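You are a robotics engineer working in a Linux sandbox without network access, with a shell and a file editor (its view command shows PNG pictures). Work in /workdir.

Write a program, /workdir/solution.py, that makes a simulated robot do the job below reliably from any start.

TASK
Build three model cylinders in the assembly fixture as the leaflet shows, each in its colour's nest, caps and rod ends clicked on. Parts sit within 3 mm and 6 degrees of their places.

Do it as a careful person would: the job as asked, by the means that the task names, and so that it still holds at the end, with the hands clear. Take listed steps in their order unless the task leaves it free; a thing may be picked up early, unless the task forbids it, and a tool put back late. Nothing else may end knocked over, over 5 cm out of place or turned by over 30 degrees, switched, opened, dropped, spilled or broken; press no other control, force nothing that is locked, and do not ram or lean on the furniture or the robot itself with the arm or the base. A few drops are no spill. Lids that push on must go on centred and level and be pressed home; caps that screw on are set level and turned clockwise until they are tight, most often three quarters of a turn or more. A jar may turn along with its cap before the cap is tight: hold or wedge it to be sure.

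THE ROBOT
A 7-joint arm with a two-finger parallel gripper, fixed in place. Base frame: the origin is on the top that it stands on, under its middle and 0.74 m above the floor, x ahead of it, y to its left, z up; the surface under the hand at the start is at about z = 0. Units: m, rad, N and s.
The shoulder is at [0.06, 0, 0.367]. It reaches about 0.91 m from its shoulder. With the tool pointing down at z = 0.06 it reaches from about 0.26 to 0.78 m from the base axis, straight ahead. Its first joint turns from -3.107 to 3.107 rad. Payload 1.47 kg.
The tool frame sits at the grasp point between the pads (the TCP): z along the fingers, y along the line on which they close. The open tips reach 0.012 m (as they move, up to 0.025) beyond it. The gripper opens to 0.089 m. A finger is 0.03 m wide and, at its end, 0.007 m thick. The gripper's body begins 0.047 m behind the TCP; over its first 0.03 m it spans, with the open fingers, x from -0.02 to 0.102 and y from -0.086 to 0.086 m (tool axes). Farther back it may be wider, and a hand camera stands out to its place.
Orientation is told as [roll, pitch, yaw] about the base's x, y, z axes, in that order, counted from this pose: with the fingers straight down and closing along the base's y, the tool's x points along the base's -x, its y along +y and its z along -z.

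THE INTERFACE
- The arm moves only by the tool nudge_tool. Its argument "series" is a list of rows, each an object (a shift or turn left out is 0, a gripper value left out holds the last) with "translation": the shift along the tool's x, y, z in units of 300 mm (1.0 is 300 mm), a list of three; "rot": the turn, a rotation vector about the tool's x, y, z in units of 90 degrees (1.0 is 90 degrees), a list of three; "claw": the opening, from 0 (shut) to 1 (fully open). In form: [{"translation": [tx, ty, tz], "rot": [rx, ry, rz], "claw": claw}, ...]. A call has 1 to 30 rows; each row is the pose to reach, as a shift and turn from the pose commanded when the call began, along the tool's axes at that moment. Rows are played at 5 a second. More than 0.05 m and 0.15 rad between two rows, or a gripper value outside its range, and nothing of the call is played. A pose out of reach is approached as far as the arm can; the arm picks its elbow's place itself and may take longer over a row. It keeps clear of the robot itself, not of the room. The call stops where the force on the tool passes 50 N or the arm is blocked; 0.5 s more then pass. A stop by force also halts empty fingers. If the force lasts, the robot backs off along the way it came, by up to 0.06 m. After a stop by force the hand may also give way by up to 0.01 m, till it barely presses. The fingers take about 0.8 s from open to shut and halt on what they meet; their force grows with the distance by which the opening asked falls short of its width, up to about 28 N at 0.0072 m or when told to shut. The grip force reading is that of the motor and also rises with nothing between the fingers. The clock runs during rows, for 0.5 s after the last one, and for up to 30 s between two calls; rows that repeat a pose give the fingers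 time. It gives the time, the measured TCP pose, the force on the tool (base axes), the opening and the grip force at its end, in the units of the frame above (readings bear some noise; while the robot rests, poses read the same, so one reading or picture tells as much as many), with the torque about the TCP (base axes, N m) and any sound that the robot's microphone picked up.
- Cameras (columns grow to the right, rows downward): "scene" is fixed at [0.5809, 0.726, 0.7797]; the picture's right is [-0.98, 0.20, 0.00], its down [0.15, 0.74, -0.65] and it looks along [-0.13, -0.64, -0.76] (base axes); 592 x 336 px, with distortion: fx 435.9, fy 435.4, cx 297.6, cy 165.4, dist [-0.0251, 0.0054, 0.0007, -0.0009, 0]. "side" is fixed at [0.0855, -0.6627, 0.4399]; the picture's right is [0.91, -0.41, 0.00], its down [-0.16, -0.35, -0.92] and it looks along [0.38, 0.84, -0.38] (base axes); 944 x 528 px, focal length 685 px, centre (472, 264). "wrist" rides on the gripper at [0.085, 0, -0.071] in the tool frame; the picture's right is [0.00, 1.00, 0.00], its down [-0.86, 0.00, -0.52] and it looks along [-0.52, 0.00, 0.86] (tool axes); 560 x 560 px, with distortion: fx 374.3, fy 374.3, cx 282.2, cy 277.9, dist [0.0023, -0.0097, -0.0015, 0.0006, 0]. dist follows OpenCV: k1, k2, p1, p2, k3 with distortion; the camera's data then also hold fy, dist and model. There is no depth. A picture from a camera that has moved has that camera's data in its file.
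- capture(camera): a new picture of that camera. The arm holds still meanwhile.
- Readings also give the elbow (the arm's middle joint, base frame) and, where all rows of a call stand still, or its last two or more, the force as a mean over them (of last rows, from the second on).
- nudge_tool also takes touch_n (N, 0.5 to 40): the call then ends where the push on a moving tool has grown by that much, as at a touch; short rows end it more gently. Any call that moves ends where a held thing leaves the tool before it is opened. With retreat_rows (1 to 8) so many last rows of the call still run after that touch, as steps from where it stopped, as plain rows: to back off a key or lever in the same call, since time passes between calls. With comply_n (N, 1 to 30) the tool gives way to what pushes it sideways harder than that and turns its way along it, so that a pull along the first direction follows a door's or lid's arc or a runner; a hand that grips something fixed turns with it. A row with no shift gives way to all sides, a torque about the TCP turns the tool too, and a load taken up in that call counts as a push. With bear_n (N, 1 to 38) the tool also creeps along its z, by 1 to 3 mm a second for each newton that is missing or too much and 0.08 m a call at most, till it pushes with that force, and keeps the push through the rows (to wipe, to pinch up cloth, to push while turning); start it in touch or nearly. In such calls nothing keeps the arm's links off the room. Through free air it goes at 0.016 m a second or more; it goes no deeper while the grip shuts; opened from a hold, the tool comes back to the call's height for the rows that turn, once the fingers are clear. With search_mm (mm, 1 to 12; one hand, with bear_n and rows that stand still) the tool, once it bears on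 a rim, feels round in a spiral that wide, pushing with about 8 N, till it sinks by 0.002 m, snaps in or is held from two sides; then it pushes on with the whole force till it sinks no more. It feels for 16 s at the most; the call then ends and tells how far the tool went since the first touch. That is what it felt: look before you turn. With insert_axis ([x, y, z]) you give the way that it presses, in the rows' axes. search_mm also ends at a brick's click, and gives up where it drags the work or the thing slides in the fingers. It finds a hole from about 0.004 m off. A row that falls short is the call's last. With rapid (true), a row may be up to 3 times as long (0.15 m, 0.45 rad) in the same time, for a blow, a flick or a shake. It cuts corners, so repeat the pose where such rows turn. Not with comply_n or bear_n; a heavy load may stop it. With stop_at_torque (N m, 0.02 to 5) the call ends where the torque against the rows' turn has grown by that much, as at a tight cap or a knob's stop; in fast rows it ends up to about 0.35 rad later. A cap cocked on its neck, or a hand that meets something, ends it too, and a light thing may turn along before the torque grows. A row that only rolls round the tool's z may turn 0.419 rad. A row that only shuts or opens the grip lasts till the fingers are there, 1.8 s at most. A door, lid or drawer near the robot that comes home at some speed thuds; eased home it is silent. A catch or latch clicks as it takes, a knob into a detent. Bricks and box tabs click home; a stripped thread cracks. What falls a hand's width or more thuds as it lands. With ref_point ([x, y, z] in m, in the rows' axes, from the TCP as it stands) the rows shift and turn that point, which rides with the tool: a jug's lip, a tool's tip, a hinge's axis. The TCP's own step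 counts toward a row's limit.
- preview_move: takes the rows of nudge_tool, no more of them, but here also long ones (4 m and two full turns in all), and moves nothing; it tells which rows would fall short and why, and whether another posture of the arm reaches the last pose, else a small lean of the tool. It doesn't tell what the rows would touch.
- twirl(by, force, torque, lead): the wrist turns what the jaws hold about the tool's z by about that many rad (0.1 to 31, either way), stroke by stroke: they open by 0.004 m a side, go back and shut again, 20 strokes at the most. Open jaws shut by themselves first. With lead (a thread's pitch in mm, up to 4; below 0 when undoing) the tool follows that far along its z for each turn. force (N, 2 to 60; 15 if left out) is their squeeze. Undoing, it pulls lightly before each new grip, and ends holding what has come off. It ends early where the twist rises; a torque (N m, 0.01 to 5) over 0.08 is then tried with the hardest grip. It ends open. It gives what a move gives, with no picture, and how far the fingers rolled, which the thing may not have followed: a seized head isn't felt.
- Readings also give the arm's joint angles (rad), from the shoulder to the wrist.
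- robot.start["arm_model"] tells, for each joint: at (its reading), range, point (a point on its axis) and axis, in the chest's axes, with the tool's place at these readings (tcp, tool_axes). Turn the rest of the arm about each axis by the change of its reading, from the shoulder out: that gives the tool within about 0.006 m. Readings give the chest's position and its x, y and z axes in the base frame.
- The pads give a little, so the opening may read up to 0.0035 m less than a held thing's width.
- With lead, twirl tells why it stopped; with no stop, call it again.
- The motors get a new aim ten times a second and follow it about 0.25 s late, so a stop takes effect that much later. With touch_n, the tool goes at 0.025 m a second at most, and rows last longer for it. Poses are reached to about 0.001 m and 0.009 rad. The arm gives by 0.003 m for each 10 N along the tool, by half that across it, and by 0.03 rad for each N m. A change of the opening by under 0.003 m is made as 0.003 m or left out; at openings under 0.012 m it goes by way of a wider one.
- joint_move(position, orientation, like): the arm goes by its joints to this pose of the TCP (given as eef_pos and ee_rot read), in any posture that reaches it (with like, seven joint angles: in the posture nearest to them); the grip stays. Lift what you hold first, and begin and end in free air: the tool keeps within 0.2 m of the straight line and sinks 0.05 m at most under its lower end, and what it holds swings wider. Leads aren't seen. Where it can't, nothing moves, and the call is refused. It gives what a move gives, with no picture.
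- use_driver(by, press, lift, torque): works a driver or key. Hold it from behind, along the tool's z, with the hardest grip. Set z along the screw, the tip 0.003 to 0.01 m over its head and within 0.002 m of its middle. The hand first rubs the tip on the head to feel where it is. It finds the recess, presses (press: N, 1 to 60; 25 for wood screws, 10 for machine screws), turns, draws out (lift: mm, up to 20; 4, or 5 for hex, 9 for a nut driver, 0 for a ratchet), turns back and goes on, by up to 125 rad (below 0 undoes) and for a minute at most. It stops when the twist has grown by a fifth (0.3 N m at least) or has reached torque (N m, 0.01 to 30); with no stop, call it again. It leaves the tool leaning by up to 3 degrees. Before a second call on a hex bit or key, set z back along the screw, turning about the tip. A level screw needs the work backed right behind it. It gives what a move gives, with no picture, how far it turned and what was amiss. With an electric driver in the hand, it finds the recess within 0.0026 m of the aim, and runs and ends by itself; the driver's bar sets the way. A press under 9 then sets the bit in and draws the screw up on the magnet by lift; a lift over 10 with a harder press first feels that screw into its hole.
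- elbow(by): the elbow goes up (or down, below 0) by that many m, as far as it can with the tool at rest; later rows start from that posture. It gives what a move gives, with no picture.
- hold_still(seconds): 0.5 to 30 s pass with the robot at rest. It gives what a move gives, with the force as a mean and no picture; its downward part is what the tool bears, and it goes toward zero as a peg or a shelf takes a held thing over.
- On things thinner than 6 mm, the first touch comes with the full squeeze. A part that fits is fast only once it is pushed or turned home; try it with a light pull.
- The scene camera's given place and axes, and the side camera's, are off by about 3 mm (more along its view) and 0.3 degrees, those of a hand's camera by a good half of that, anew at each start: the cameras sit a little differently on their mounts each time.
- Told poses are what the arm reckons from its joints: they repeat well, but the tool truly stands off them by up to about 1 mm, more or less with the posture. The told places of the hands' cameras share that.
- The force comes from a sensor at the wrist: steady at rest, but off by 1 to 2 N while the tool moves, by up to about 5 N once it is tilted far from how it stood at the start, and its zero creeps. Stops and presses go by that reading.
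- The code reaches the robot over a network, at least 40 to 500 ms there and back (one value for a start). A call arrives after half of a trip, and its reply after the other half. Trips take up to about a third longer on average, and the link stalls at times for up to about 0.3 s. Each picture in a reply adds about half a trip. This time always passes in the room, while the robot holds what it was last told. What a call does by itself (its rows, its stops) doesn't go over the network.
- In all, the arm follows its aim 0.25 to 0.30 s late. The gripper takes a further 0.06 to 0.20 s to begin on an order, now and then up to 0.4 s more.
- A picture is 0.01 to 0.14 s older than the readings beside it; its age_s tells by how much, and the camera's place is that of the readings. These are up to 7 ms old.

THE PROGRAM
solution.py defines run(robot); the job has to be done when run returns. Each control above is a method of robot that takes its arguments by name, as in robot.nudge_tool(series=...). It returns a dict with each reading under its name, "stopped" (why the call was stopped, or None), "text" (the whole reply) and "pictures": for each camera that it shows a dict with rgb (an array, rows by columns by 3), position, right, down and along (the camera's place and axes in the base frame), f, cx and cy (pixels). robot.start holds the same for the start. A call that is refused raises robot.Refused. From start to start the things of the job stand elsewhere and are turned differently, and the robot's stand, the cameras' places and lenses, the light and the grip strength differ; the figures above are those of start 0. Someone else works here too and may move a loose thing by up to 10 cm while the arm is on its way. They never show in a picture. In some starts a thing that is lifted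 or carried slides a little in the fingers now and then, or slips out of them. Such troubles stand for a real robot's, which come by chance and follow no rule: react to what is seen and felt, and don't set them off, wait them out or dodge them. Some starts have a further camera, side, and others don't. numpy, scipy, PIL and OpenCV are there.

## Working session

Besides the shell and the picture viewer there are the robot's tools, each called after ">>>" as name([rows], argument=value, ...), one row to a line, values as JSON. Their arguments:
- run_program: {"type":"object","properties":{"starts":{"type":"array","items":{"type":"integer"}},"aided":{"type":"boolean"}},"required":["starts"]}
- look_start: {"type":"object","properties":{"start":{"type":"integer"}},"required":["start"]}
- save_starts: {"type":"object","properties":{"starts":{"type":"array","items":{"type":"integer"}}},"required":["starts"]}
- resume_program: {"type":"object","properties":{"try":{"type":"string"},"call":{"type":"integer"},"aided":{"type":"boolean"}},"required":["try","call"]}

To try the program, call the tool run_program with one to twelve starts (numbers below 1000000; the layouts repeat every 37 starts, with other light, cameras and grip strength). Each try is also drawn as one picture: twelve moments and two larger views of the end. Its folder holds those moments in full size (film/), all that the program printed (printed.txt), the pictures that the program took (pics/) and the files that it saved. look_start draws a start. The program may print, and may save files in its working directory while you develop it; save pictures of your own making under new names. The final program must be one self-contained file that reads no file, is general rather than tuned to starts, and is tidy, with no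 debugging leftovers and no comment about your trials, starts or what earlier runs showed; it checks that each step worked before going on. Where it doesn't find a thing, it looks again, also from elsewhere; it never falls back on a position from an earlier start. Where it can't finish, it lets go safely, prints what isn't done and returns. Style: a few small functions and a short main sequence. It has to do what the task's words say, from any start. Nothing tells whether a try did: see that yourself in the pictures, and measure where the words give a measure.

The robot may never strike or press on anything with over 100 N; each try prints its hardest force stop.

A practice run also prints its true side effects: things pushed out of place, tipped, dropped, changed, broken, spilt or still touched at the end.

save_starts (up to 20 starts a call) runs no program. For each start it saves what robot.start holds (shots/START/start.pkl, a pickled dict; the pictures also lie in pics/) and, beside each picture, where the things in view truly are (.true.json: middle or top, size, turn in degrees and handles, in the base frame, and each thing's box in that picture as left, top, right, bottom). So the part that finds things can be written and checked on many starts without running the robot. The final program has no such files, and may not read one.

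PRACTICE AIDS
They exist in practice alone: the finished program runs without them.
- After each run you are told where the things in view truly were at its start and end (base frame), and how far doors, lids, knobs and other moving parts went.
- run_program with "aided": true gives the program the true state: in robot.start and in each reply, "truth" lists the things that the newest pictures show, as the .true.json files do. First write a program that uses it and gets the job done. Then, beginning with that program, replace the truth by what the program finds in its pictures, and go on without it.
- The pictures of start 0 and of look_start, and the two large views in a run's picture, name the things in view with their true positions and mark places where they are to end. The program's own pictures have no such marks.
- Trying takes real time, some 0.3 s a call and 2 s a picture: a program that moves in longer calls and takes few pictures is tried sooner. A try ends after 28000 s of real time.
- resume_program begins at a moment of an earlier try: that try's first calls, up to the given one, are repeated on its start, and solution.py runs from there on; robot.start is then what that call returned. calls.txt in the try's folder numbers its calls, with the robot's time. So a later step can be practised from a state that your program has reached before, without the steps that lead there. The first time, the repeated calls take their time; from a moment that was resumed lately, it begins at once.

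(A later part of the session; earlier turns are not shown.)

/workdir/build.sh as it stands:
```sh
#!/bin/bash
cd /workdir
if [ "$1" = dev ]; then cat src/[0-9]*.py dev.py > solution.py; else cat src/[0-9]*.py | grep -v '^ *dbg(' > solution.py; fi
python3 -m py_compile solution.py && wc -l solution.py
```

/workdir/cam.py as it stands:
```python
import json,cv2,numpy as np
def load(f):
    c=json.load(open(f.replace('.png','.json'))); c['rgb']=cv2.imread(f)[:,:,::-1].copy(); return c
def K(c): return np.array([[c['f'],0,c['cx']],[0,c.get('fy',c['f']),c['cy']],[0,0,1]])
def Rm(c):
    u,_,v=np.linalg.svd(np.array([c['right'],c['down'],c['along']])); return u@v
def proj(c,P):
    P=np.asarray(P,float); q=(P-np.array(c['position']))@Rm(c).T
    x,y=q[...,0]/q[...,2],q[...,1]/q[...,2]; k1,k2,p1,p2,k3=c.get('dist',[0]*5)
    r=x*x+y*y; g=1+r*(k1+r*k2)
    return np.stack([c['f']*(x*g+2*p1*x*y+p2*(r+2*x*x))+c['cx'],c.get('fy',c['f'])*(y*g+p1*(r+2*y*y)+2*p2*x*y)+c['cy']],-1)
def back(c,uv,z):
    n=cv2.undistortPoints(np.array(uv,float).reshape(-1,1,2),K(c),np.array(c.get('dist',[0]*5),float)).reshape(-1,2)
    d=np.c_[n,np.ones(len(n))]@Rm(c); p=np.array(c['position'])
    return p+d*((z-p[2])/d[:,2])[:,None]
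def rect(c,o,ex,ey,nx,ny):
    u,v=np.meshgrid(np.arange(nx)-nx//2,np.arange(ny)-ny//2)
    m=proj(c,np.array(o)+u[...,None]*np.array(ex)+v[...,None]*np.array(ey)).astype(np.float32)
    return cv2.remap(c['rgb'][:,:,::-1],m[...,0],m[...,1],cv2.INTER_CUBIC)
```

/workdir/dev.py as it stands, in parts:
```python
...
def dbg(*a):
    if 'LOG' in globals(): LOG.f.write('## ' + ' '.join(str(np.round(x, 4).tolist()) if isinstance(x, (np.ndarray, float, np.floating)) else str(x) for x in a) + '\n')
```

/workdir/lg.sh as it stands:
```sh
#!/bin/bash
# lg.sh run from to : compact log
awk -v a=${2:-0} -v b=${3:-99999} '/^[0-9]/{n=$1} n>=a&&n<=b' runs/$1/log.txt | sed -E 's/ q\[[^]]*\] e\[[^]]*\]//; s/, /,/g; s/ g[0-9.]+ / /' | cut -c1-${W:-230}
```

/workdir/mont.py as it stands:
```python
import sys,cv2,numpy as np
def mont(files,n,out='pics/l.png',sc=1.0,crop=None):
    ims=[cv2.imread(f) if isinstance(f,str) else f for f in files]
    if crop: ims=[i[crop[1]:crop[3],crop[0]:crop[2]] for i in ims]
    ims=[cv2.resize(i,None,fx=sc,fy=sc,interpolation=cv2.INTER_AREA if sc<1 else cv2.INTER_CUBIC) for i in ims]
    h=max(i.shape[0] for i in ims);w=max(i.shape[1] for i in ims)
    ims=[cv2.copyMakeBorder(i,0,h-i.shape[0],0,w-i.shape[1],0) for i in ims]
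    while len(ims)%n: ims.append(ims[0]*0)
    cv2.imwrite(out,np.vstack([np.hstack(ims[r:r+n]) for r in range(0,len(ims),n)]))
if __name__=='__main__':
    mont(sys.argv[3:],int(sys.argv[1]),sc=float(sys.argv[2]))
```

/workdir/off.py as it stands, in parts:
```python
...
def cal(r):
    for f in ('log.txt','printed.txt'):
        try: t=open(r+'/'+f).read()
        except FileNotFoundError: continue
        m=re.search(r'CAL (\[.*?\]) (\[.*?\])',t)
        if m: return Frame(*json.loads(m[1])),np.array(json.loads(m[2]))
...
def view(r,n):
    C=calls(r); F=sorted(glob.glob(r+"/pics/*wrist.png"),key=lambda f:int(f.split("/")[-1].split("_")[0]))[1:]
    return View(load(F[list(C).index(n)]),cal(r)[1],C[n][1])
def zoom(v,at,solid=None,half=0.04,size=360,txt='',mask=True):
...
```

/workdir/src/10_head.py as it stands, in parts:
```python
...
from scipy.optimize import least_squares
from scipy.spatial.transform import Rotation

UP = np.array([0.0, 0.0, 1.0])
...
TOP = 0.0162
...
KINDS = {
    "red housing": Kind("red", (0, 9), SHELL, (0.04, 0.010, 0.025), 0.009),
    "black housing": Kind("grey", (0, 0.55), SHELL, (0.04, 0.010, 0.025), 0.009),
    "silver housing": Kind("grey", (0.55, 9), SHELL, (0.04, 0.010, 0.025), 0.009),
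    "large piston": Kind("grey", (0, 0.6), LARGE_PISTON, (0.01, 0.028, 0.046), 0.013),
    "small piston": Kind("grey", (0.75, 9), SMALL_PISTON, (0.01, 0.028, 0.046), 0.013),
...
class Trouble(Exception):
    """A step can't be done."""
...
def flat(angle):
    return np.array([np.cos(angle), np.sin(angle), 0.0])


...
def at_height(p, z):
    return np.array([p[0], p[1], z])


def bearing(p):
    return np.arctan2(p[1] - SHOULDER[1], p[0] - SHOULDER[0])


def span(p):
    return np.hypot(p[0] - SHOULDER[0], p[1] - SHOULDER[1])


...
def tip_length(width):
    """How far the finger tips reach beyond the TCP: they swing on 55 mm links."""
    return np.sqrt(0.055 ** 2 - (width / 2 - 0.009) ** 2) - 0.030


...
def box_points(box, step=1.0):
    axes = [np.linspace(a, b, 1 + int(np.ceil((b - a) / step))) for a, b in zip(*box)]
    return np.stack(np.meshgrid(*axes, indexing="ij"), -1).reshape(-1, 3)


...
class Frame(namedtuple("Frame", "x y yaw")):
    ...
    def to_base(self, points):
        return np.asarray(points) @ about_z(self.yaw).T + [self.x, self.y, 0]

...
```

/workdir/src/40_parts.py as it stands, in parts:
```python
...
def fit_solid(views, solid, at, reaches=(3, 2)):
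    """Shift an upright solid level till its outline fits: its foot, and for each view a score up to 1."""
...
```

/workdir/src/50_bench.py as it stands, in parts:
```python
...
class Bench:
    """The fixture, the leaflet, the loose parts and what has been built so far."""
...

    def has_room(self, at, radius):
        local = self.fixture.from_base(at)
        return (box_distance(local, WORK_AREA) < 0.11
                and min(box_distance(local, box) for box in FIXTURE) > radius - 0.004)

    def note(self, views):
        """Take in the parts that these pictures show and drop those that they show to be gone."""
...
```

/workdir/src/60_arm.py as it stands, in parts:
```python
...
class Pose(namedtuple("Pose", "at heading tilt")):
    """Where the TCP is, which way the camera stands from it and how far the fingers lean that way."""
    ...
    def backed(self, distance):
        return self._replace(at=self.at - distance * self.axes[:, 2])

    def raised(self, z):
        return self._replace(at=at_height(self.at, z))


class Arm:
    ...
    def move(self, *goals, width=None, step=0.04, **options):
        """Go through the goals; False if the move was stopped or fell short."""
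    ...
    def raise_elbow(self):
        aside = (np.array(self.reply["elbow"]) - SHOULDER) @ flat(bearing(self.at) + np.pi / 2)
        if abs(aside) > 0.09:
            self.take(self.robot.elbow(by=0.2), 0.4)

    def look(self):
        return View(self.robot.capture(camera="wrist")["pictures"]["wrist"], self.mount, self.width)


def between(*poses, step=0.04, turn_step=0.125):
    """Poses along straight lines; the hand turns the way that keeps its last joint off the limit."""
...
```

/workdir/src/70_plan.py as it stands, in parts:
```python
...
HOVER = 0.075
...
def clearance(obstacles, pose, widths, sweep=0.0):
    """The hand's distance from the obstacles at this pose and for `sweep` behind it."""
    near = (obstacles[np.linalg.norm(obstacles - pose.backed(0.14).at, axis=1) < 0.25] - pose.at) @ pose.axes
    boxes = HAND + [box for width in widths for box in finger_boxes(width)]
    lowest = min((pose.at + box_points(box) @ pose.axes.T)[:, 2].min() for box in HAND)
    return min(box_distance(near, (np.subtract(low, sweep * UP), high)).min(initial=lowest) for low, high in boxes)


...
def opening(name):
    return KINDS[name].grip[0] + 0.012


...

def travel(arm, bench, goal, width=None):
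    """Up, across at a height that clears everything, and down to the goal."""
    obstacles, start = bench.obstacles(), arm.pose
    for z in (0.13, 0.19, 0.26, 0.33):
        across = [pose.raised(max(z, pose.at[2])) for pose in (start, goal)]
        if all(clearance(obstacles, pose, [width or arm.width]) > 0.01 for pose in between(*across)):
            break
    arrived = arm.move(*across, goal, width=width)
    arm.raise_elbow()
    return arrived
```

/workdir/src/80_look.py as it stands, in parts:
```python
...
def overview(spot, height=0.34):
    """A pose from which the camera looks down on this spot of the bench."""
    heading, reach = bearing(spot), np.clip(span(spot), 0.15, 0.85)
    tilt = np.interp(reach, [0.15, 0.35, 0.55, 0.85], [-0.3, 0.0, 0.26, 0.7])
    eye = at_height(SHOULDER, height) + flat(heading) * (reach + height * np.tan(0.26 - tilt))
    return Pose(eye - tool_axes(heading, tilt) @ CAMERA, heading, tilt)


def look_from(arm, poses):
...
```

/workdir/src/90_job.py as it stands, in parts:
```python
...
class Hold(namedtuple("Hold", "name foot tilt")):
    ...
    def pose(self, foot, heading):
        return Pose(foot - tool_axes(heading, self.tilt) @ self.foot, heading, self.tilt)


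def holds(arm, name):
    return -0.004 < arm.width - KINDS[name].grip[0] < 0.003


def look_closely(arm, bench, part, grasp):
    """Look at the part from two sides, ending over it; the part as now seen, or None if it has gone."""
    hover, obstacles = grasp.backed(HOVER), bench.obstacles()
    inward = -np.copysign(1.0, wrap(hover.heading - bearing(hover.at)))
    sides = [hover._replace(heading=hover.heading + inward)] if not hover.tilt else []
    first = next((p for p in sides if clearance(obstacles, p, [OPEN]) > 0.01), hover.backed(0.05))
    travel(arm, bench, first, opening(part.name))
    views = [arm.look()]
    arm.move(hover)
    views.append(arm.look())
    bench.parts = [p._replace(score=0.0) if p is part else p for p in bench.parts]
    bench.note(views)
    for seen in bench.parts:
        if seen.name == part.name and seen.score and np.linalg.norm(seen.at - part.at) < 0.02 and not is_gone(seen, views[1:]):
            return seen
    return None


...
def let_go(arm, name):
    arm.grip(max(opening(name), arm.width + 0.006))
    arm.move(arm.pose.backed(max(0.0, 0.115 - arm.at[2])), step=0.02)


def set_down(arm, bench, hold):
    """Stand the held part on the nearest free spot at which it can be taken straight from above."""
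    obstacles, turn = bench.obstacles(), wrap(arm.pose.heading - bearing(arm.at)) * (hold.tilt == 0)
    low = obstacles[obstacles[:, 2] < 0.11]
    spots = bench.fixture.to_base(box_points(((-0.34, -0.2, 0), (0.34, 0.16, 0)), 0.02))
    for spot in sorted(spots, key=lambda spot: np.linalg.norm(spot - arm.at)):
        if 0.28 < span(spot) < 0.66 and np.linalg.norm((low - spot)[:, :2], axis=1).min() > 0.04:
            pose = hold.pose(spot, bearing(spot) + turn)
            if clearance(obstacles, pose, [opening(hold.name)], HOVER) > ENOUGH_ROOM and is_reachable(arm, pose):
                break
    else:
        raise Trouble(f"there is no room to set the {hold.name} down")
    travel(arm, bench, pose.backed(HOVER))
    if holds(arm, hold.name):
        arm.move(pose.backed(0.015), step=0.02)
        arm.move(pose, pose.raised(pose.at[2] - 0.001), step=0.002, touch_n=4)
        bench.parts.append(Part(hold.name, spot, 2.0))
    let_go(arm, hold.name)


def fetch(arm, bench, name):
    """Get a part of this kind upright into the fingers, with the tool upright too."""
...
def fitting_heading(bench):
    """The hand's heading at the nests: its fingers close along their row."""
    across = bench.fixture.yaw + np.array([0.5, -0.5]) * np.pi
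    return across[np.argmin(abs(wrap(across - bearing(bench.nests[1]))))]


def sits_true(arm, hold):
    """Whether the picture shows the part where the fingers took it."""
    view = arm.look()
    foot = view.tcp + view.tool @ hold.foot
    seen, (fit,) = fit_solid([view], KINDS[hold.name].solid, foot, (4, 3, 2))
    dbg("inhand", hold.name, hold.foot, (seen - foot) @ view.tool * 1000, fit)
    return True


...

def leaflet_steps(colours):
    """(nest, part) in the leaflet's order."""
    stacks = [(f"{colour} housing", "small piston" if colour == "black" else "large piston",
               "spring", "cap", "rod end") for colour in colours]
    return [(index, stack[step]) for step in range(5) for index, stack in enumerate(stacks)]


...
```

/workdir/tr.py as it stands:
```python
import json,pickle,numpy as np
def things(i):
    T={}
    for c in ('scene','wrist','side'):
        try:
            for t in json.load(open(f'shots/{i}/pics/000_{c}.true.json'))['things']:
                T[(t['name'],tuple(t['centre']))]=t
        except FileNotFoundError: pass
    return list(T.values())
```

```bash
cd /workdir; W=260 ./lg.sh 014_start18 236 296; cat runs/014_start18/printed.txt | tail -30
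```

```text
236 capture #71 look<look_closely<pick {'camera': 'wrist'} taken
237 t457.4 nudge move<look_closely<pick  p[0.2209,-0.0422,0.1023] r[-0.002,-0.298,2.878] F[0.2,-0.8,0.3] w0.0299 
238 capture #72 look<look_closely<pick {'camera': 'wrist'} taken
239 preview_move #72 reaches<is_reachable<plan_grasp  every row is in reach
## plan rod end [0.1925,-0.0347,0.0] 0.7838 (array([ 0.1996,-0.0366, 0.0305]),np.float64(-0.01),-0.3) 0.0011
240 t463.9 nudge move<pick<fetch {'touch_n': 6} p[0.1997,-0.0369,0.0304] r[-0.002,-0.298,2.878] F[0.3,-0.6,0.4] w0.0299 
241 t465.3 nudge grip<pick<fetch  p[0.1997,-0.037,0.0304] r[-0.002,-0.298,2.878] F[0.2,-0.6,0.4] w0.018 
242 t467.1 nudge move<pick<fetch  p[0.2207,-0.0417,0.1022] r[0.005,-0.302,2.877] F[0.1,-0.6,0.3] w0.018 
243 t469.4 nudge move<travel<set_down  p[0.3595,-0.0919,0.1021] r[-0.002,-0.3,2.847] F[0.2,-0.6,0.4] w0.018 
244 t470.9 elbow raise_elbow<travel<set_down {'by': 0.2} p[0.359,-0.0918,0.1019] r[-0.003,-0.3,2.849] F[0.2,-0.5,0.5] w0.018 ['out of reach,approached as far as the arm can: row 1']
245 t472.8 nudge move<set_down<fetch  p[0.341,-0.087,0.0446] r[0.003,-0.299,2.836] F[0.0,-0.3,0.4] w0.018 
246 t475.6 nudge move<set_down<fetch {'touch_n': 4} p[0.3371,-0.0858,0.0303] r[0.005,-0.299,2.836] F[0.2,-1.2,2.2] w0.018 
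247 t476.8 nudge grip<let_go<set_down  p[0.3371,-0.0859,0.0292] r[0.005,-0.299,2.836] F[0.1,-0.7,0.5] w0.0296 
248 t478.8 nudge move<let_go<set_down  p[0.3612,-0.0934,0.1108] r[-0.002,-0.3,2.84] F[0.1,-0.8,0.3] w0.0296 
## plan rod end [0.33,-0.0836,0.0] 2.0 (array([ 0.33  ,-0.0836, 0.028 ]),np.float64(0.04),0) 0.005
249 t482.1 nudge move<travel<look_closely  p[0.33,-0.0835,0.1027] r[0.0,0.002,1.883] F[0.5,-0.2,-0.3] w0.0299 
250 capture #73 look<look_closely<pick {'camera': 'wrist'} taken
251 t485.2 nudge move<look_closely<pick  p[0.3304,-0.084,0.1029] r[0.0,-0.002,2.88] F[0.6,-0.1,-0.2] w0.0296 
252 capture #74 look<look_closely<pick {'camera': 'wrist'} taken
## plan rod end [0.33,-0.0843,0.0] 0.7001 (array([ 0.33  ,-0.0843, 0.028 ]),np.float64(0.04),0) 0.005
253 t490.8 nudge move<pick<fetch {'touch_n': 6} p[0.3299,-0.0846,0.0279] r[0.0,-0.002,2.878] F[0.5,0.0,-0.2] w0.0296 
254 t492.3 nudge grip<pick<fetch  p[0.3301,-0.0845,0.0279] r[0.0,-0.002,2.878] F[0.6,0.0,-0.1] w0.018 
255 t494.1 nudge move<pick<fetch  p[0.3297,-0.0844,0.1026] r[0.0,-0.002,2.878] F[0.5,0.0,-0.4] w0.018 
256 t497.7 nudge move<travel<insert  p[0.4251,-0.2232,0.1084] r[-0.003,0.005,1.574] F[0.6,0.0,-0.2] w0.018 
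257 capture #75 look<sits_true<insert {'camera': 'wrist'} taken
## inhand rod end [0.0,-0.0,0.028] [-0.274,0.8119,-0.0026] 0.3734999895095825
258 t499.4 nudge move<insert<build_in  p[0.4248,-0.2237,0.0932] r[0.0,-0.004,1.566] F[0.7,-0.1,0.0] w0.018 
259 t501.4 nudge move<insert<build_in {'touch_n': 5} p[0.4254,-0.2242,0.0812] r[0.0,-0.004,1.566] F[0.4,0.1,2.5] w0.018 
## lowered rod end 0.0007 [0.5208,-0.5914]
260 t503.2 nudge move<insert<build_in {'touch_n': 24} p[0.426,-0.2244,0.0792] r[-0.002,0.002,1.571] F[-0.6,0.7,14.7] w0.018 ['heard: snap']
261 t504.5 nudge move<insert<build_in  p[0.4259,-0.2241,0.0793] r[-0.004,0.003,1.571] F[0.6,-0.4,10.2] w0.018 
262 t506.1 nudge grip<let_go<insert  p[0.4258,-0.224,0.0787] r[-0.004,0.003,1.572] F[0.7,0.0,0.0] w0.0299 
263 t507.5 nudge move<let_go<insert  p[0.4248,-0.2231,0.1085] r[-0.004,0.003,1.571] F[0.8,0.0,-0.3] w0.0299 
264 capture #76 look<insert<build_in {'camera': 'wrist'} taken
## seated rod end [0.5927,-1.0675,-52.4971] 0.7514 True
## plan rod end [0.318,-0.2834,0.0] 0.4801 (array([ 0.318 ,-0.2834, 0.028 ]),np.float64(-0.74),0) 0.0046
265 t511.2 nudge move<travel<look_closely  p[0.3182,-0.2837,0.1037] r[0.002,-0.007,2.571] F[0.5,0.1,-0.1] w0.0299 
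266 capture #77 look<look_closely<pick {'camera': 'wrist'} taken
267 t514.5 nudge move<look_closely<pick  p[0.3183,-0.2834,0.103] r[0.003,-0.003,1.574] F[0.7,-0.1,-0.3] w0.0299 
268 capture #78 look<look_closely<pick {'camera': 'wrist'} taken
## plan rod end [0.318,-0.2834,0.0] 0.5907 (array([ 0.318 ,-0.2834, 0.028 ]),np.float64(-0.74),0) 0.0046
269 t520.5 nudge move<pick<fetch {'touch_n': 6} p[0.318,-0.2837,0.0288] r[0.002,0.002,1.569] F[0.7,-0.1,-0.2] w0.0299 
270 t521.9 nudge grip<pick<fetch  p[0.3181,-0.2837,0.0286] r[0.002,0.002,1.569] F[0.7,-0.1,-0.2] w0.018 
271 t523.7 nudge move<pick<fetch  p[0.3178,-0.283,0.1034] r[0.004,0.0,1.569] F[0.6,-0.1,-0.4] w0.018 
272 t525.5 nudge move<travel<insert  p[0.3503,-0.2236,0.1085] r[0.002,0.002,1.569] F[0.6,-0.1,-0.3] w0.018 
273 capture #79 look<sits_true<insert {'camera': 'wrist'} taken
## inhand rod end [-0.0002,-0.0,0.0283] [-0.4403,0.2716,0.0013] 0.4196999967098236
274 t527.2 nudge move<insert<build_in  p[0.3495,-0.2242,0.0946] r[0.002,0.002,1.569] F[0.8,-0.1,-0.1] w0.018 
275 t529.3 nudge move<insert<build_in {'touch_n': 5} p[0.3499,-0.224,0.0817] r[-0.005,-0.002,1.57] F[0.6,0.1,2.6] w0.018 
## lowered rod end 0.0009 [0.021,-0.2703]
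276 t531.1 nudge move<insert<build_in {'touch_n': 24} p[0.3509,-0.2244,0.0799] r[-0.005,0.0,1.57] F[-0.8,0.7,16.9] w0.018 ['heard: snap']
277 t532.3 nudge move<insert<build_in  p[0.3515,-0.2246,0.0799] r[0.001,-0.002,1.571] F[-0.1,0.4,14.4] w0.018 
278 t534.6 nudge grip<let_go<insert  p[0.3515,-0.2243,0.0805] r[0.001,-0.002,1.571] F[0.5,-0.1,-0.3] w0.0296 
279 t536.0 nudge move<let_go<insert  p[0.35,-0.2243,0.1082] r[0.001,0.0,1.571] F[0.6,-0.1,-0.6] w0.0296 
280 capture #80 look<insert<build_in {'camera': 'wrist'} taken
## seated rod end [0.7095,-0.8658,-52.5044] 0.7826 True
281 preview_move #80 reaches<is_reachable<plan_grasp  every row is in reach
282 preview_move #80 reaches<is_reachable<plan_grasp  every row is in reach
## plan rod end [0.1505,0.0109,0.0] 0.3274 (array([0.1605,0.0109,0.0314]),np.float64(-0.12),-0.6) -0.0006
283 t541.7 nudge move<travel<look_closely  p[0.231,0.0112,0.1353] r[-0.002,-0.602,-3.141] F[-0.1,-1.0,1.4] w0.0296 
284 t543.5 elbow raise_elbow<travel<look_closely {'by': 0.2} p[0.2318,0.0112,0.1349] r[-0.002,-0.6,-3.141] F[-0.3,-1.0,1.2] w0.0296 ['out of reach,approached as far as the arm can: row 1']
285 capture #81 look<look_closely<pick {'camera': 'wrist'} taken
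286 t545.4 nudge move<look_closely<pick  p[0.2029,0.0116,0.0936] r[-0.002,-0.602,3.141] F[-0.1,-1.0,1.2] w0.0296 
287 capture #82 look<look_closely<pick {'camera': 'wrist'} taken
288 t550.5 nudge move<look_from<find_part  p[0.2401,0.153,0.2576] r[-0.001,-0.302,-2.443] F[0.5,-0.4,0.5] w0.0887 
289 t551.9 elbow raise_elbow<look_from<find_part {'by': 0.2} p[0.2398,0.152,0.2576] r[0.0,-0.302,-2.443] F[0.4,-0.4,0.4] w0.0887 ['out of reach,approached as far as the arm can: row 1']
290 capture #83 look<look_from<find_part {'camera': 'wrist'} taken
291 t555.6 nudge move<look_from<find_part  p[0.2715,-0.1061,0.2572] r[0.0,-0.3,2.681] F[0.2,-0.8,0.3] w0.0887 
292 t557.3 elbow raise_elbow<look_from<find_part {'by': 0.2} p[0.2722,-0.1053,0.2573] r[0.002,-0.298,2.683] F[0.1,-0.7,0.1] w0.0887 ['out of reach,approached as far as the arm can: row 1']
293 capture #84 look<look_from<find_part {'camera': 'wrist'} taken
294 preview_move #84 reaches<is_reachable<plan_grasp  every row is in reach
295 preview_move #84 reaches<is_reachable<plan_grasp  every row is in reach
## plan rod end [0.1505,0.0111,0.0] 0.3646 (array([0.1605,0.0111,0.0314]),np.float64(-0.12),-0.6) -0.0006
296 t562.8 nudge move<travel<look_closely  p[0.2307,0.0114,0.134] r[-0.002,-0.604,3.138] F[-0.3,-1.3,1.4] w0.0303 
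```

```bash
cd /workdir; W=260 ./lg.sh 014_start18 320 335;  W=260 ./lg.sh 014_start18 426 462; W=260 ./lg.sh 014_start10 36 56
```

```text
320 preview_move #92 reaches<is_reachable<plan_grasp  every row is in reach
321 preview_move #92 reaches<is_reachable<plan_grasp  every row is in reach
## plan rod end [0.1506,0.0108,0.0] 0.3622 (array([0.1605,0.0108,0.0314]),np.float64(-0.12),-0.6) -0.0006
322 t603.7 nudge move<travel<look_closely  p[0.2309,0.011,0.1343] r[0.001,-0.599,-3.141] F[-0.2,-0.8,1.5] w0.0299 
323 t605.1 elbow raise_elbow<travel<look_closely {'by': 0.2} p[0.2311,0.0105,0.1344] r[0.004,-0.599,3.142] F[-0.4,-0.9,1.4] w0.0299 ['out of reach,approached as far as the arm can: row 1']
324 capture #93 look<look_closely<pick {'camera': 'wrist'} taken
325 t607.0 nudge move<look_closely<pick  p[0.203,0.0109,0.0929] r[0.0,-0.602,3.14] F[-0.2,-0.9,1.7] w0.0299 
326 capture #94 look<look_closely<pick {'camera': 'wrist'} taken
327 preview_move #94 reaches<is_reachable<plan_grasp  every row is in reach
328 preview_move #94 reaches<is_reachable<plan_grasp  every row is in reach
## plan rod end [0.1495,0.0109,0.0] 0.2637 (array([0.1595,0.0109,0.0314]),np.float64(-0.12),-0.6) -0.0008
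329 t614.1 nudge move<pick<fetch {'touch_n': 6} p[0.1595,0.0113,0.0321] r[0.002,-0.602,3.14] F[-0.3,-1.0,1.4] w0.0299 
330 t615.5 nudge grip<pick<fetch  p[0.1597,0.0112,0.0316] r[0.002,-0.602,3.14] F[-0.1,-0.8,1.4] w0.018 
331 t617.3 nudge move<pick<fetch  p[0.2024,0.0109,0.0934] r[0.002,-0.602,3.14] F[-0.3,-0.8,1.5] w0.018 
332 t620.0 nudge move<travel<set_down  p[0.4022,-0.0281,0.0934] r[-0.004,-0.602,3.066] F[-0.2,-1.1,1.6] w0.018 
333 t621.4 elbow raise_elbow<travel<set_down {'by': 0.2} p[0.4026,-0.0284,0.0936] r[-0.002,-0.6,3.059] F[-0.4,-0.9,1.6] w0.018 ['out of reach,approached as far as the arm can: row 1']
334 t623.2 nudge move<set_down<fetch  p[0.3677,-0.0248,0.0437] r[-0.002,-0.6,3.059] F[-0.2,-1.0,1.5] w0.018 
335 t626.1 nudge move<set_down<fetch {'touch_n': 4} p[0.3602,-0.0246,0.0309] r[-0.001,-0.602,3.059] F[-0.6,-0.6,2.8] w0.018 
36 t62.4 nudge grip<pick<fetch  p[0.6722,0.0997,0.0343] r[0.0,0.002,-3.014] F[0.0,-0.3,0.6] w0.0398 
37 t64.0 nudge move<pick<fetch  p[0.6717,0.0996,0.1091] r[0.0,0.002,-3.012] F[0.1,-0.3,-0.5] w0.0398 
38 t66.6 nudge move<travel<insert  p[0.5631,0.1784,0.1139] r[0.002,0.0,2.351] F[0.4,-0.2,-0.1] w0.0 ['stopped in row 11: the held thing left the tool; the commanded pose is now the measured one']
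39 t70.6 nudge move<look_from<survey  p[0.4436,0.2708,0.2515] r[0.002,0.229,-2.527] F[0.3,-0.1,0.3] w0.0889 
40 capture #17 look<look_from<survey {'camera': 'wrist'} taken
41 t72.6 nudge move<look_from<survey  p[0.5394,0.3746,0.2349] r[-0.002,0.539,-2.479] F[0.2,-0.4,0.3] w0.0889 
42 capture #18 look<look_from<survey {'camera': 'wrist'} taken
43 t75.0 nudge move<look_from<survey  p[0.6742,0.2188,0.2326] r[-0.002,0.653,-2.803] F[0.3,0.0,0.5] w0.0889 
44 capture #19 look<look_from<survey {'camera': 'wrist'} taken
45 t77.1 nudge move<look_from<survey  p[0.5839,0.1007,0.2435] r[0.002,0.374,-2.953] F[0.2,0.1,0.1] w0.0889 
46 capture #20 look<look_from<survey {'camera': 'wrist'} taken
47 t79.2 nudge move<look_from<survey  p[0.484,-0.0349,0.2578] r[-0.003,0.141,3.061] F[0.5,-0.3,0.7] w0.0889 
48 capture #21 look<look_from<survey {'camera': 'wrist'} taken
49 t81.3 nudge move<look_from<survey  p[0.3638,-0.1934,0.2682] r[0.0,0.009,2.576] F[0.3,0.1,-0.2] w0.0889 
50 capture #22 look<look_from<survey {'camera': 'wrist'} taken
51 t83.5 nudge move<look_from<survey  p[0.3201,-0.0165,0.2972] r[0.0,-0.302,3.084] F[0.2,-0.4,-0.3] w0.0889 
52 capture #23 look<look_from<survey {'camera': 'wrist'} taken
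53 t85.6 nudge move<look_from<survey  p[0.3546,0.1582,0.2737] r[0.002,-0.061,-2.649] F[0.0,-0.4,0.3] w0.0889 
54 capture #24 look<look_from<survey {'camera': 'wrist'} taken
55 t93.8 nudge move<look_from<survey  p[0.4427,0.2694,0.1909] r[0.0,0.227,-2.529] F[0.3,-0.2,0.7] w0.0889 
56 capture #25 look<look_from<survey {'camera': 'wrist'} taken
```

```bash
cd /workdir; for r in 014_start18 014_start0; do grep -A6 "inhand cap" runs/$r/log.txt | sed -E 's/ q\[[^]]*\] e\[[^]]*\]//; s/, /,/g' | cut -c1-220; done; cat runs/014_start18/printed.txt | tail -5; sed -n 1,12p runs/014_start18/calls.txt | cut -c1-200
```

```text
## inhand cap [-0.0001,0.0,0.0291] [-0.1691,0.1837,0.0001] 0.8632
191 t374.1 nudge move<insert<build_in  p[0.4248,-0.224,0.0939] r[-0.002,0.0,1.573] F[0.6,-0.1,-0.2] w0.0401 g27.9 
192 t377.6 nudge move<insert<build_in {'touch_n': 5} p[0.425,-0.2243,0.0618] r[-0.002,0.0,1.573] F[0.2,0.2,0.6] w0.0401 g27.6 ['stopped in row 13: the force on the tool changed by as much as was asked; the commanded pose
## lowered cap 0.0017 [0.1209,-0.5877]
193 t379.6 nudge move<insert<build_in {'touch_n': 24} p[0.4262,-0.2248,0.0599] r[-0.005,0.002,1.572] F[-3.7,2.6,17.0] w0.0401 g28.3 
194 t380.9 nudge move<insert<build_in  p[0.4264,-0.2247,0.06] r[0.002,0.0,1.571] F[-2.4,1.6,15.2] w0.0401 g28.0 
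195 t383.1 nudge grip<let_go<insert  p[0.426,-0.2246,0.0604] r[0.002,0.0,1.571] F[0.5,-0.1,0.0] w0.052 g0.1 
--
## inhand cap [0.0001,0.0,0.0288] [-0.6514,0.1777,0.0024] 0.9552
207 t405.8 nudge move<insert<build_in  p[0.3497,-0.2235,0.0949] r[0.0,-0.002,1.567] F[0.5,-0.2,-0.2] w0.0401 g27.9 
208 t409.4 nudge move<insert<build_in {'touch_n': 5} p[0.3506,-0.2239,0.0609] r[0.0,-0.002,1.567] F[0.4,0.2,0.6] w0.0401 g27.8 ['stopped in row 13: the force on the tool changed by as much as was asked; the commanded pos
## lowered cap 0.0011 [0.7207,-0.4331]
209 t411.4 nudge move<insert<build_in {'touch_n': 24} p[0.3512,-0.2243,0.0593] r[-0.002,0.0,1.567] F[-2.4,2.4,17.0] w0.0401 g28.5 
210 t412.6 nudge move<insert<build_in  p[0.3512,-0.2244,0.0593] r[-0.002,0.0,1.567] F[-2.4,2.4,17.0] w0.0401 g27.6 
211 t415.0 nudge grip<let_go<insert  p[0.3509,-0.2242,0.0598] r[0.0,-0.002,1.567] F[0.7,-0.1,-0.3] w0.052 g0.1 
--
## inhand cap [-0.0001,0.0,0.0291] [-0.7181,0.128,0.0019] 0.901
226 t439.1 nudge move<insert<build_in  p[0.2752,-0.2237,0.0947] r[0.0,-0.002,1.571] F[0.5,0.0,-0.2] w0.0401 g27.4 
227 t442.6 nudge move<insert<build_in {'touch_n': 5} p[0.2747,-0.2242,0.0617] r[0.0,-0.002,1.571] F[0.6,0.0,0.8] w0.0401 g28.0 ['stopped in row 13: the force on the tool changed by as much as was asked; the commanded pos
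## lowered cap 0.0016 [-0.1791,-0.6069]
228 t444.6 nudge move<insert<build_in {'touch_n': 24} p[0.2752,-0.2242,0.0585] r[0.002,0.002,1.571] F[-1.5,0.6,17.4] w0.0401 g29.0 ['heard: snap']
229 t445.9 nudge move<insert<build_in  p[0.2754,-0.2242,0.0586] r[0.002,0.002,1.571] F[-1.0,-0.1,13.6] w0.0401 g27.7 
230 t447.7 nudge grip<let_go<insert  p[0.2754,-0.2239,0.0587] r[0.0,-0.002,1.571] F[0.7,0.0,-0.4] w0.052 g0.0 
## inhand cap [0.0002,-0.0,0.0289] [0.4285,-0.0986,-0.0022] 0.9232
232 t388.9 nudge move<insert<build_in  p[0.4931,0.1775,0.0935] r[0.0,-0.003,2.356] F[-0.1,-0.1,-0.6] w0.0397 g27.8 
233 t392.2 nudge move<insert<build_in {'touch_n': 5} p[0.4935,0.1781,0.0609] r[0.0,-0.002,2.356] F[-0.6,-0.2,2.5] w0.0397 g27.7 
## lowered cap 0.001 [0.4355,0.2622]
234 t394.0 nudge move<insert<build_in {'touch_n': 24} p[0.4945,0.1788,0.06] r[-0.002,0.002,2.358] F[-5.3,-3.0,19.3] w0.0397 g27.4 
235 t395.1 nudge move<insert<build_in  p[0.4941,0.1785,0.0591] r[0.0,0.0,2.358] F[-5.1,-2.8,17.5] w0.0397 g27.5 ['heard: snap']
236 t396.9 nudge grip<let_go<insert  p[0.494,0.1783,0.0593] r[0.002,0.0,2.358] F[0.1,-0.1,-0.2] w0.0515 g0.0 
--
## inhand cap [-0.0002,-0.0,0.0289] [0.1441,-0.1763,-0.0004] 0.9166
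249 t420.7 nudge move<insert<build_in  p[0.4401,0.1249,0.095] r[0.0,0.004,2.355] F[0.0,0.1,-0.7] w0.0392 g27.4 
250 t424.2 nudge move<insert<build_in {'touch_n': 5} p[0.4406,0.1251,0.0611] r[0.0,0.004,2.353] F[0.4,-0.1,0.1] w0.0392 g28.1 ['stopped in row 13: the force on the tool changed by as much as was asked; the commanded pose
## lowered cap 0.0012 [0.3371,0.5265]
251 t426.2 nudge move<insert<build_in {'touch_n': 24} p[0.4414,0.1253,0.0592] r[0.002,0.002,2.358] F[-3.6,-1.7,18.9] w0.0392 g27.5 ['heard: snap']
252 t427.3 nudge move<insert<build_in  p[0.4416,0.1253,0.0592] r[0.002,0.002,2.358] F[-2.9,-1.1,16.1] w0.0392 g27.3 
253 t429.6 nudge grip<let_go<insert  p[0.4411,0.1251,0.0595] r[0.0,0.003,2.358] F[0.2,-0.1,-0.5] w0.0525 g0.1 
--
## inhand cap [-0.0002,0.0,0.0287] [0.6405,-0.1259,-0.0002] 0.9762
265 t450.0 nudge move<insert<build_in  p[0.3875,0.0716,0.0939] r[-0.002,0.004,2.355] F[-0.1,0.1,-0.6] w0.04 g27.5 
266 t453.5 nudge move<insert<build_in {'touch_n': 5} p[0.3876,0.0717,0.0605] r[-0.002,0.002,2.355] F[0.1,0.2,0.2] w0.04 g28.0 ['stopped in row 13: the force on the tool changed by as much as was asked; the commanded pose
## lowered cap 0.0008 [0.3164,0.2132]
267 t455.5 nudge move<insert<build_in {'touch_n': 24} p[0.3879,0.0719,0.0586] r[-0.005,0.002,2.353] F[-4.4,0.4,20.6] w0.04 g28.2 ['heard: snap']
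268 t456.7 nudge move<insert<build_in  p[0.3881,0.0721,0.0586] r[0.002,0.0,2.353] F[-2.9,0.6,16.2] w0.04 g28.2 
269 t458.8 nudge grip<let_go<insert  p[0.3878,0.0719,0.0588] r[0.002,0.0,2.353] F[0.1,0.2,-0.7] w0.052 g0.1 
1 1.5 s nudge_tool
2 5.1 s joint_move
3 6.5 s nudge_tool
4 6.8 s capture
5 10.1 s nudge_tool
6 10.4 s capture
7 14.9 s nudge_tool
8 15.2 s capture
9 17.7 s nudge_tool
10 18.0 s capture
11 22.9 s nudge_tool
12 23.2 s capture
```

```bash
cd /workdir; cat > t11.py <<'E'
from off import *
import sys
names=["housing","piston","spring","cap","rod end"]
for r in sys.argv[1:]:
    fr,m=cal(r); B=Bench(fr); L=open(r+'/log.txt').read().split('\n')
    for i,l in enumerate(L):
        if l.startswith('## seated'):
            n=int(L[i-1].split()[0]); v=view(r,n); name=re.match(r'## seated ([a-z ]+) \[',l)[1]
            k=np.argmin([np.linalg.norm((x-v.tcp)[:2]) for x in B.nests]); nest=B.nests[k]
            out=[]
            for nm in ["red housing","small piston" if k==1 else "large piston","spring","cap","rod end"]:
                K=KINDS[nm]; s,(f,)=fit_solid([v],K.solid,at_height(nest,K.seat))
                out.append(f"{f:.2f}/{np.linalg.norm((s-nest)[:2])*1000:.1f}")
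            print(r[-7:],n,name.ljust(15),'  '.join(out))
E
python3 t11.py runs/014_start0 runs/014_start18
```

```text
_start0 44 red housing     0.85/0.4  0.37/3.0  0.20/2.8  0.48/0.2  0.25/1.8
_start0 58 black housing   0.74/0.4  0.27/1.1  0.20/2.7  0.37/0.6  0.27/0.4
_start0 72 silver housing  0.87/0.4  0.36/2.7  0.20/2.7  0.40/0.9  0.21/0.6
_start0 86 large piston    0.81/0.4  0.45/1.2  0.28/3.2  0.53/0.2  0.21/1.2
_start0 100 small piston    0.65/0.4  0.50/0.7  0.42/3.3  0.41/0.5  0.32/0.7
_start0 131 large piston    0.79/0.6  0.40/0.4  0.37/3.4  0.50/0.4  0.18/0.6
_start0 176 spring          0.81/0.3  0.44/1.4  0.74/1.6  0.46/0.4  0.29/1.7
_start0 206 spring          0.68/0.2  0.51/0.2  0.68/0.5  0.39/0.5  0.32/0.4
_start0 221 spring          0.81/0.6  0.41/0.6  0.70/0.8  0.49/0.3  0.23/1.5
_start0 238 cap             0.44/0.8  0.30/1.5  0.15/1.6  0.83/1.2  0.28/1.7
_start0 255 cap             0.41/0.9  0.36/1.4  0.12/1.6  0.82/1.1  0.27/0.3
_start0 271 cap             0.45/0.4  0.31/2.4  0.17/1.9  0.85/0.9  0.21/2.4
_start0 305 rod end         0.40/0.8  0.19/3.1  0.20/4.5  0.67/1.2  0.70/1.8
_start0 321 rod end         0.37/1.0  0.18/2.2  0.15/4.2  0.61/1.4  0.75/2.0
_start0 337 rod end         0.48/0.4  0.24/3.3  0.21/3.7  0.65/1.0  0.77/1.9
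start18 53 red housing     0.85/0.2  0.37/3.0  0.21/3.1  0.41/0.4  0.23/1.2
start18 67 black housing   0.77/0.5  0.30/0.6  0.23/2.5  0.39/0.7  0.16/1.3
start18 82 silver housing  0.83/0.5  0.37/2.6  0.19/2.0  0.42/1.0  0.27/0.9
start18 96 large piston    0.81/0.4  0.50/0.7  0.20/2.5  0.50/0.2  0.14/1.6
start18 110 small piston    0.57/0.5  0.50/0.3  0.40/3.5  0.41/0.6  0.32/0.6
start18 124 large piston    0.80/0.2  0.51/2.3  0.25/3.3  0.45/0.4  0.27/0.9
start18 138 spring          0.82/0.3  0.38/0.3  0.80/1.1  0.51/0.1  0.27/1.2
start18 167 spring          0.61/0.5  0.54/0.1  0.61/0.2  0.39/0.5  0.31/1.0
start18 181 spring          0.81/0.2  0.56/2.4  0.64/0.2  0.49/0.2  0.28/0.6
start18 197 cap             0.41/0.6  0.24/1.9  0.16/1.9  0.86/1.0  0.22/1.3
start18 213 cap             0.42/0.7  0.35/1.1  0.20/1.8  0.86/0.8  0.29/0.6
start18 232 cap             0.43/0.5  0.29/0.6  0.14/1.6  0.79/0.6  0.23/2.3
start18 264 rod end         0.44/0.8  0.22/2.7  0.17/2.6  0.70/1.0  0.75/1.1
start18 280 rod end         0.43/0.6  0.21/1.2  0.15/2.6  0.65/0.7  0.78/1.3
start18 371 rod end         0.50/0.5  0.23/2.7  0.23/2.8  0.68/0.8  0.79/1.3
```

```bash
cd /workdir; cat > t12.py <<'E'
from off import *
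ims=[]
for r,ns in (('runs/014_start0',(44,58,86,100,131)),('runs/014_start18',(53,67,96,110,124))):
    fr,m=cal(r); B=Bench(fr)
    for n in ns:
        v=view(r,n); k=np.argmin([np.linalg.norm((x-v.tcp)[:2]) for x in B.nests]); nest=B.nests[k]
        sol=(((0.005 if k!=1 else 0.0045),0.024,0.047 if k!=1 else 0.048),)
        s,(f,)=fit_solid([v],sol,at_height(nest,0.013))
        ims.append(zoom(v,s,sol,half=0.035,size=300,txt=f"{n} {f:.2f} {np.linalg.norm((s-nest)[:2])*1000:.1f}"))
cv2.imwrite('pics/l.png',np.vstack([np.hstack(ims[:5]),np.hstack(ims[5:])]))
E
python3 t12.py
```

```text
(no output)
```

View /workdir/pics/l.png

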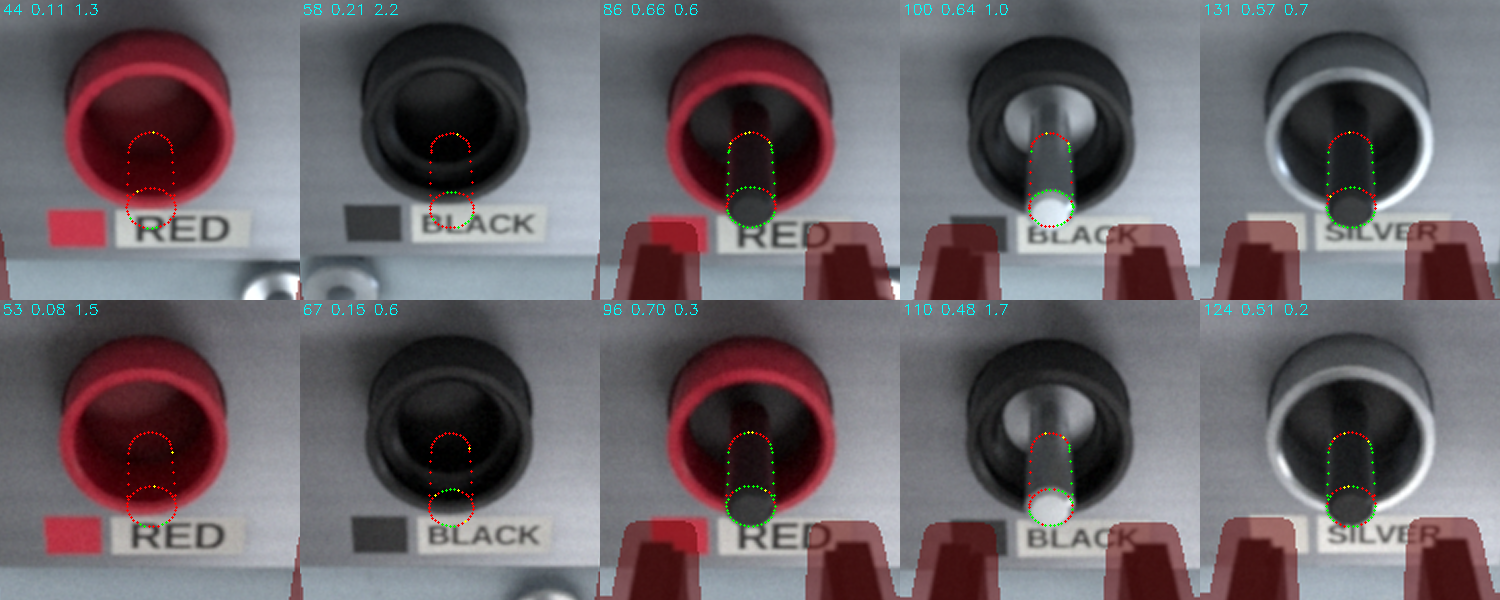

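```bash
cd /workdir; python3 - <<'E'
import re
s=open('src/70_plan.py').read()
old=s[s.index('def travel('):]
new='''def travel(arm, bench, *goals, height=0.13, width=None, step=0.04):
    """Up, across at a height that clears everything, and down to the last goal."""
    obstacles = bench.obstacles()
    for z in height + np.array([0, 0.06, 0.13, 0.2]):
        across = [pose.raised(max(z, pose.at[2])) for pose in (arm.pose, *goals)]
        if all(clearance(obstacles, pose, [width or arm.width]) > 0.008 for pose in between(*across)):
            break
    arrived = arm.move(*across, goals[-1], width=width, step=step)
    arm.raise_elbow()
    return arrived


def carry(arm, bench, goal):
    """Travel low and slowly, over as few things as can be: a part may slip out on the way."""
    things = cKDTree(bench.obstacles()[:, :2])

    def risk(via):
        legs = [np.linspace(a[:2], b[:2], 30) for a, b in ((arm.at, via), (via, goal.at))]
        return sum(np.linalg.norm(leg[0] - leg[-1]) * (0.1 + np.mean(things.query(leg)[0] < 0.035)) for leg in legs)

    via = min([goal.at] + list(bench.spots()), key=risk)
    return travel(arm, bench, goal._replace(at=at_height(via, goal.at[2])), goal, height=goal.at[2], step=0.025)
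'''
s=s.replace(old,new); open('src/70_plan.py','w').write(s)
s=open('src/10_head.py').read()
s=s.replace("from scipy.spatial.transform","from scipy.spatial import cKDTree\nfrom scipy.spatial.transform"); open('src/10_head.py','w').write(s)
s=open('src/50_bench.py').read()
s=s.replace('''    def has_room(self''','''    def spots(self):
        """Places on the bench that the upright tool reaches with ease."""
        grid = self.fixture.to_base(box_points(((-0.34, -0.2, 0), (0.34, 0.16, 0)), 0.02))
        return [spot for spot in grid if 0.28 < span(spot) < 0.66]

    def has_room(self'''); open('src/50_bench.py','w').write(s)
s=open('src/90_job.py').read()
s=s.replace("travel(arm, bench, first, opening(part.name))","travel(arm, bench, first, width=opening(part.name))")
s=s.replace('''    spots = bench.fixture.to_base(box_points(((-0.34, -0.2, 0), (0.34, 0.16, 0)), 0.02))
    for spot in sorted(spots, key=lambda spot: np.linalg.norm(spot - arm.at)):
        if 0.28 < span(spot) < 0.66 and np''','''    for spot in sorted(bench.spots(), key=lambda spot: np.linalg.norm(spot - arm.at)):
        if np''')
s=s.replace('''    travel(arm, bench, pose.backed(HOVER))
    if holds(arm, hold.name):''','''    carry(arm, bench, pose.backed(HOVER))
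    if holds(arm, hold.name):''')
old=s[s.index('def sits_true('):s.index('def leaflet_steps(')]
new='''def fit_part(view, name, foot):
    """How far from this foot the picture shows the part, and how well; a piston counts by its rod."""
    solid = KINDS[name].solid
    seen, (fit,) = fit_solid([view], [(solid[1][0], 0.024, solid[1][2])] if "piston" in name else solid, foot, (4, 3, 2))
    return seen - foot, fit


def sits_true(arm, hold):
    """Whether the picture shows the part where the fingers took it."""
    view = arm.look()
    shift, fit = fit_part(view, hold.name, view.tcp + view.tool @ hold.foot)
    dbg("inhand", hold.name, hold.foot, shift @ view.tool * 1000, fit)
    return True


def push(arm, pose, depth, force):
    """Aim this far under the pose, and a little inward, since the arm bends outward under the load."""
    arm.move(pose._replace(at=pose.at - depth * (UP + 0.15 * flat(bearing(pose.at)))), step=0.002, touch_n=force)


def press_home(arm, bench, index, name):
    """Click a part on with the finger tips; on a cap they stand on both sides of the rod."""
    kind, width = KINDS[name], 0.02 * (name == "cap")
    top = Pose(at_height(bench.nests[index], kind.seat + kind.solid[0][2]), fitting_heading(bench), 0.0)
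    travel(arm, bench, top.backed(0.06), width=width)
    arm.move(top.backed(tip_length(width) + 0.006), step=0.02)
    push(arm, top.backed(tip_length(width)), 0.013, 34)
    arm.move(top.backed(0.06), step=0.02)


def insert(arm, bench, index, hold):
    """Lower the held part into its place and release it; False if it didn't get there."""
    kind, nest, heading = KINDS[hold.name], bench.nests[index], fitting_heading(bench)
    entry = max([TOP] + [KINDS[name].seat + KINDS[name].solid[-1][2] for name in bench.built[index]])

    def at(z):
        return hold.pose(at_height(nest, z), heading)

    def foot():
        return (arm.measured + arm.axes @ hold.foot)[2]

    if not (carry(arm, bench, at(0.078)) and holds(arm, hold.name) and sits_true(arm, hold)):
        return False
    rest = kind.seat + (0.015 if hold.name == "spring" else 0.0)
    clicks = hold.name in ("cap", "rod end")
    arm.snapped = False
    arm.move(at(entry + 0.005), step=0.02)
    for force in (5, 9):
        if holds(arm, hold.name) and foot() > rest + 0.003:
            arm.move(at(rest - 0.0005), step=0.003, touch_n=force)
            dbg("lowered", hold.name, foot() - rest, (arm.measured - at(0).at)[:2] * 1000)
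    if foot() > rest + 0.005 or not holds(arm, hold.name):
        arm.move(at(0.078), step=0.02)
        return False
    if clicks and not arm.snapped:
        push(arm, at(rest), 0.01, 26)
    let_go(arm, hold.name)
    if clicks and not arm.snapped:
        press_home(arm, bench, index, hold.name)
    view = arm.look()
    shift, fit = fit_part(view, hold.name, at_height(nest, kind.seat))
    dbg("seated", hold.name, shift @ view.tool * 1000, fit, arm.snapped)
    return True


def build_in(arm, bench, index, name):
    for _ in range(4):
        hold = fetch(arm, bench, name)
        if insert(arm, bench, index, hold):
            bench.built[index].append(name)
            return
        if holds(arm, name):
            set_down(arm, bench, hold)
        else:
            dbg("DROPPED", name, arm.at)
            here = arm.at
            bench.note(look_from(arm, [overview(here + 0.04 * flat(a), 0.24) for a in (0, 2.1, 4.2)]))
    raise Trouble(f"the {name} doesn't go in")


'''
s=s.replace(old,new); open('src/90_job.py','w').write(s)
E
./build.sh dev
```

```text
958 solution.py
```

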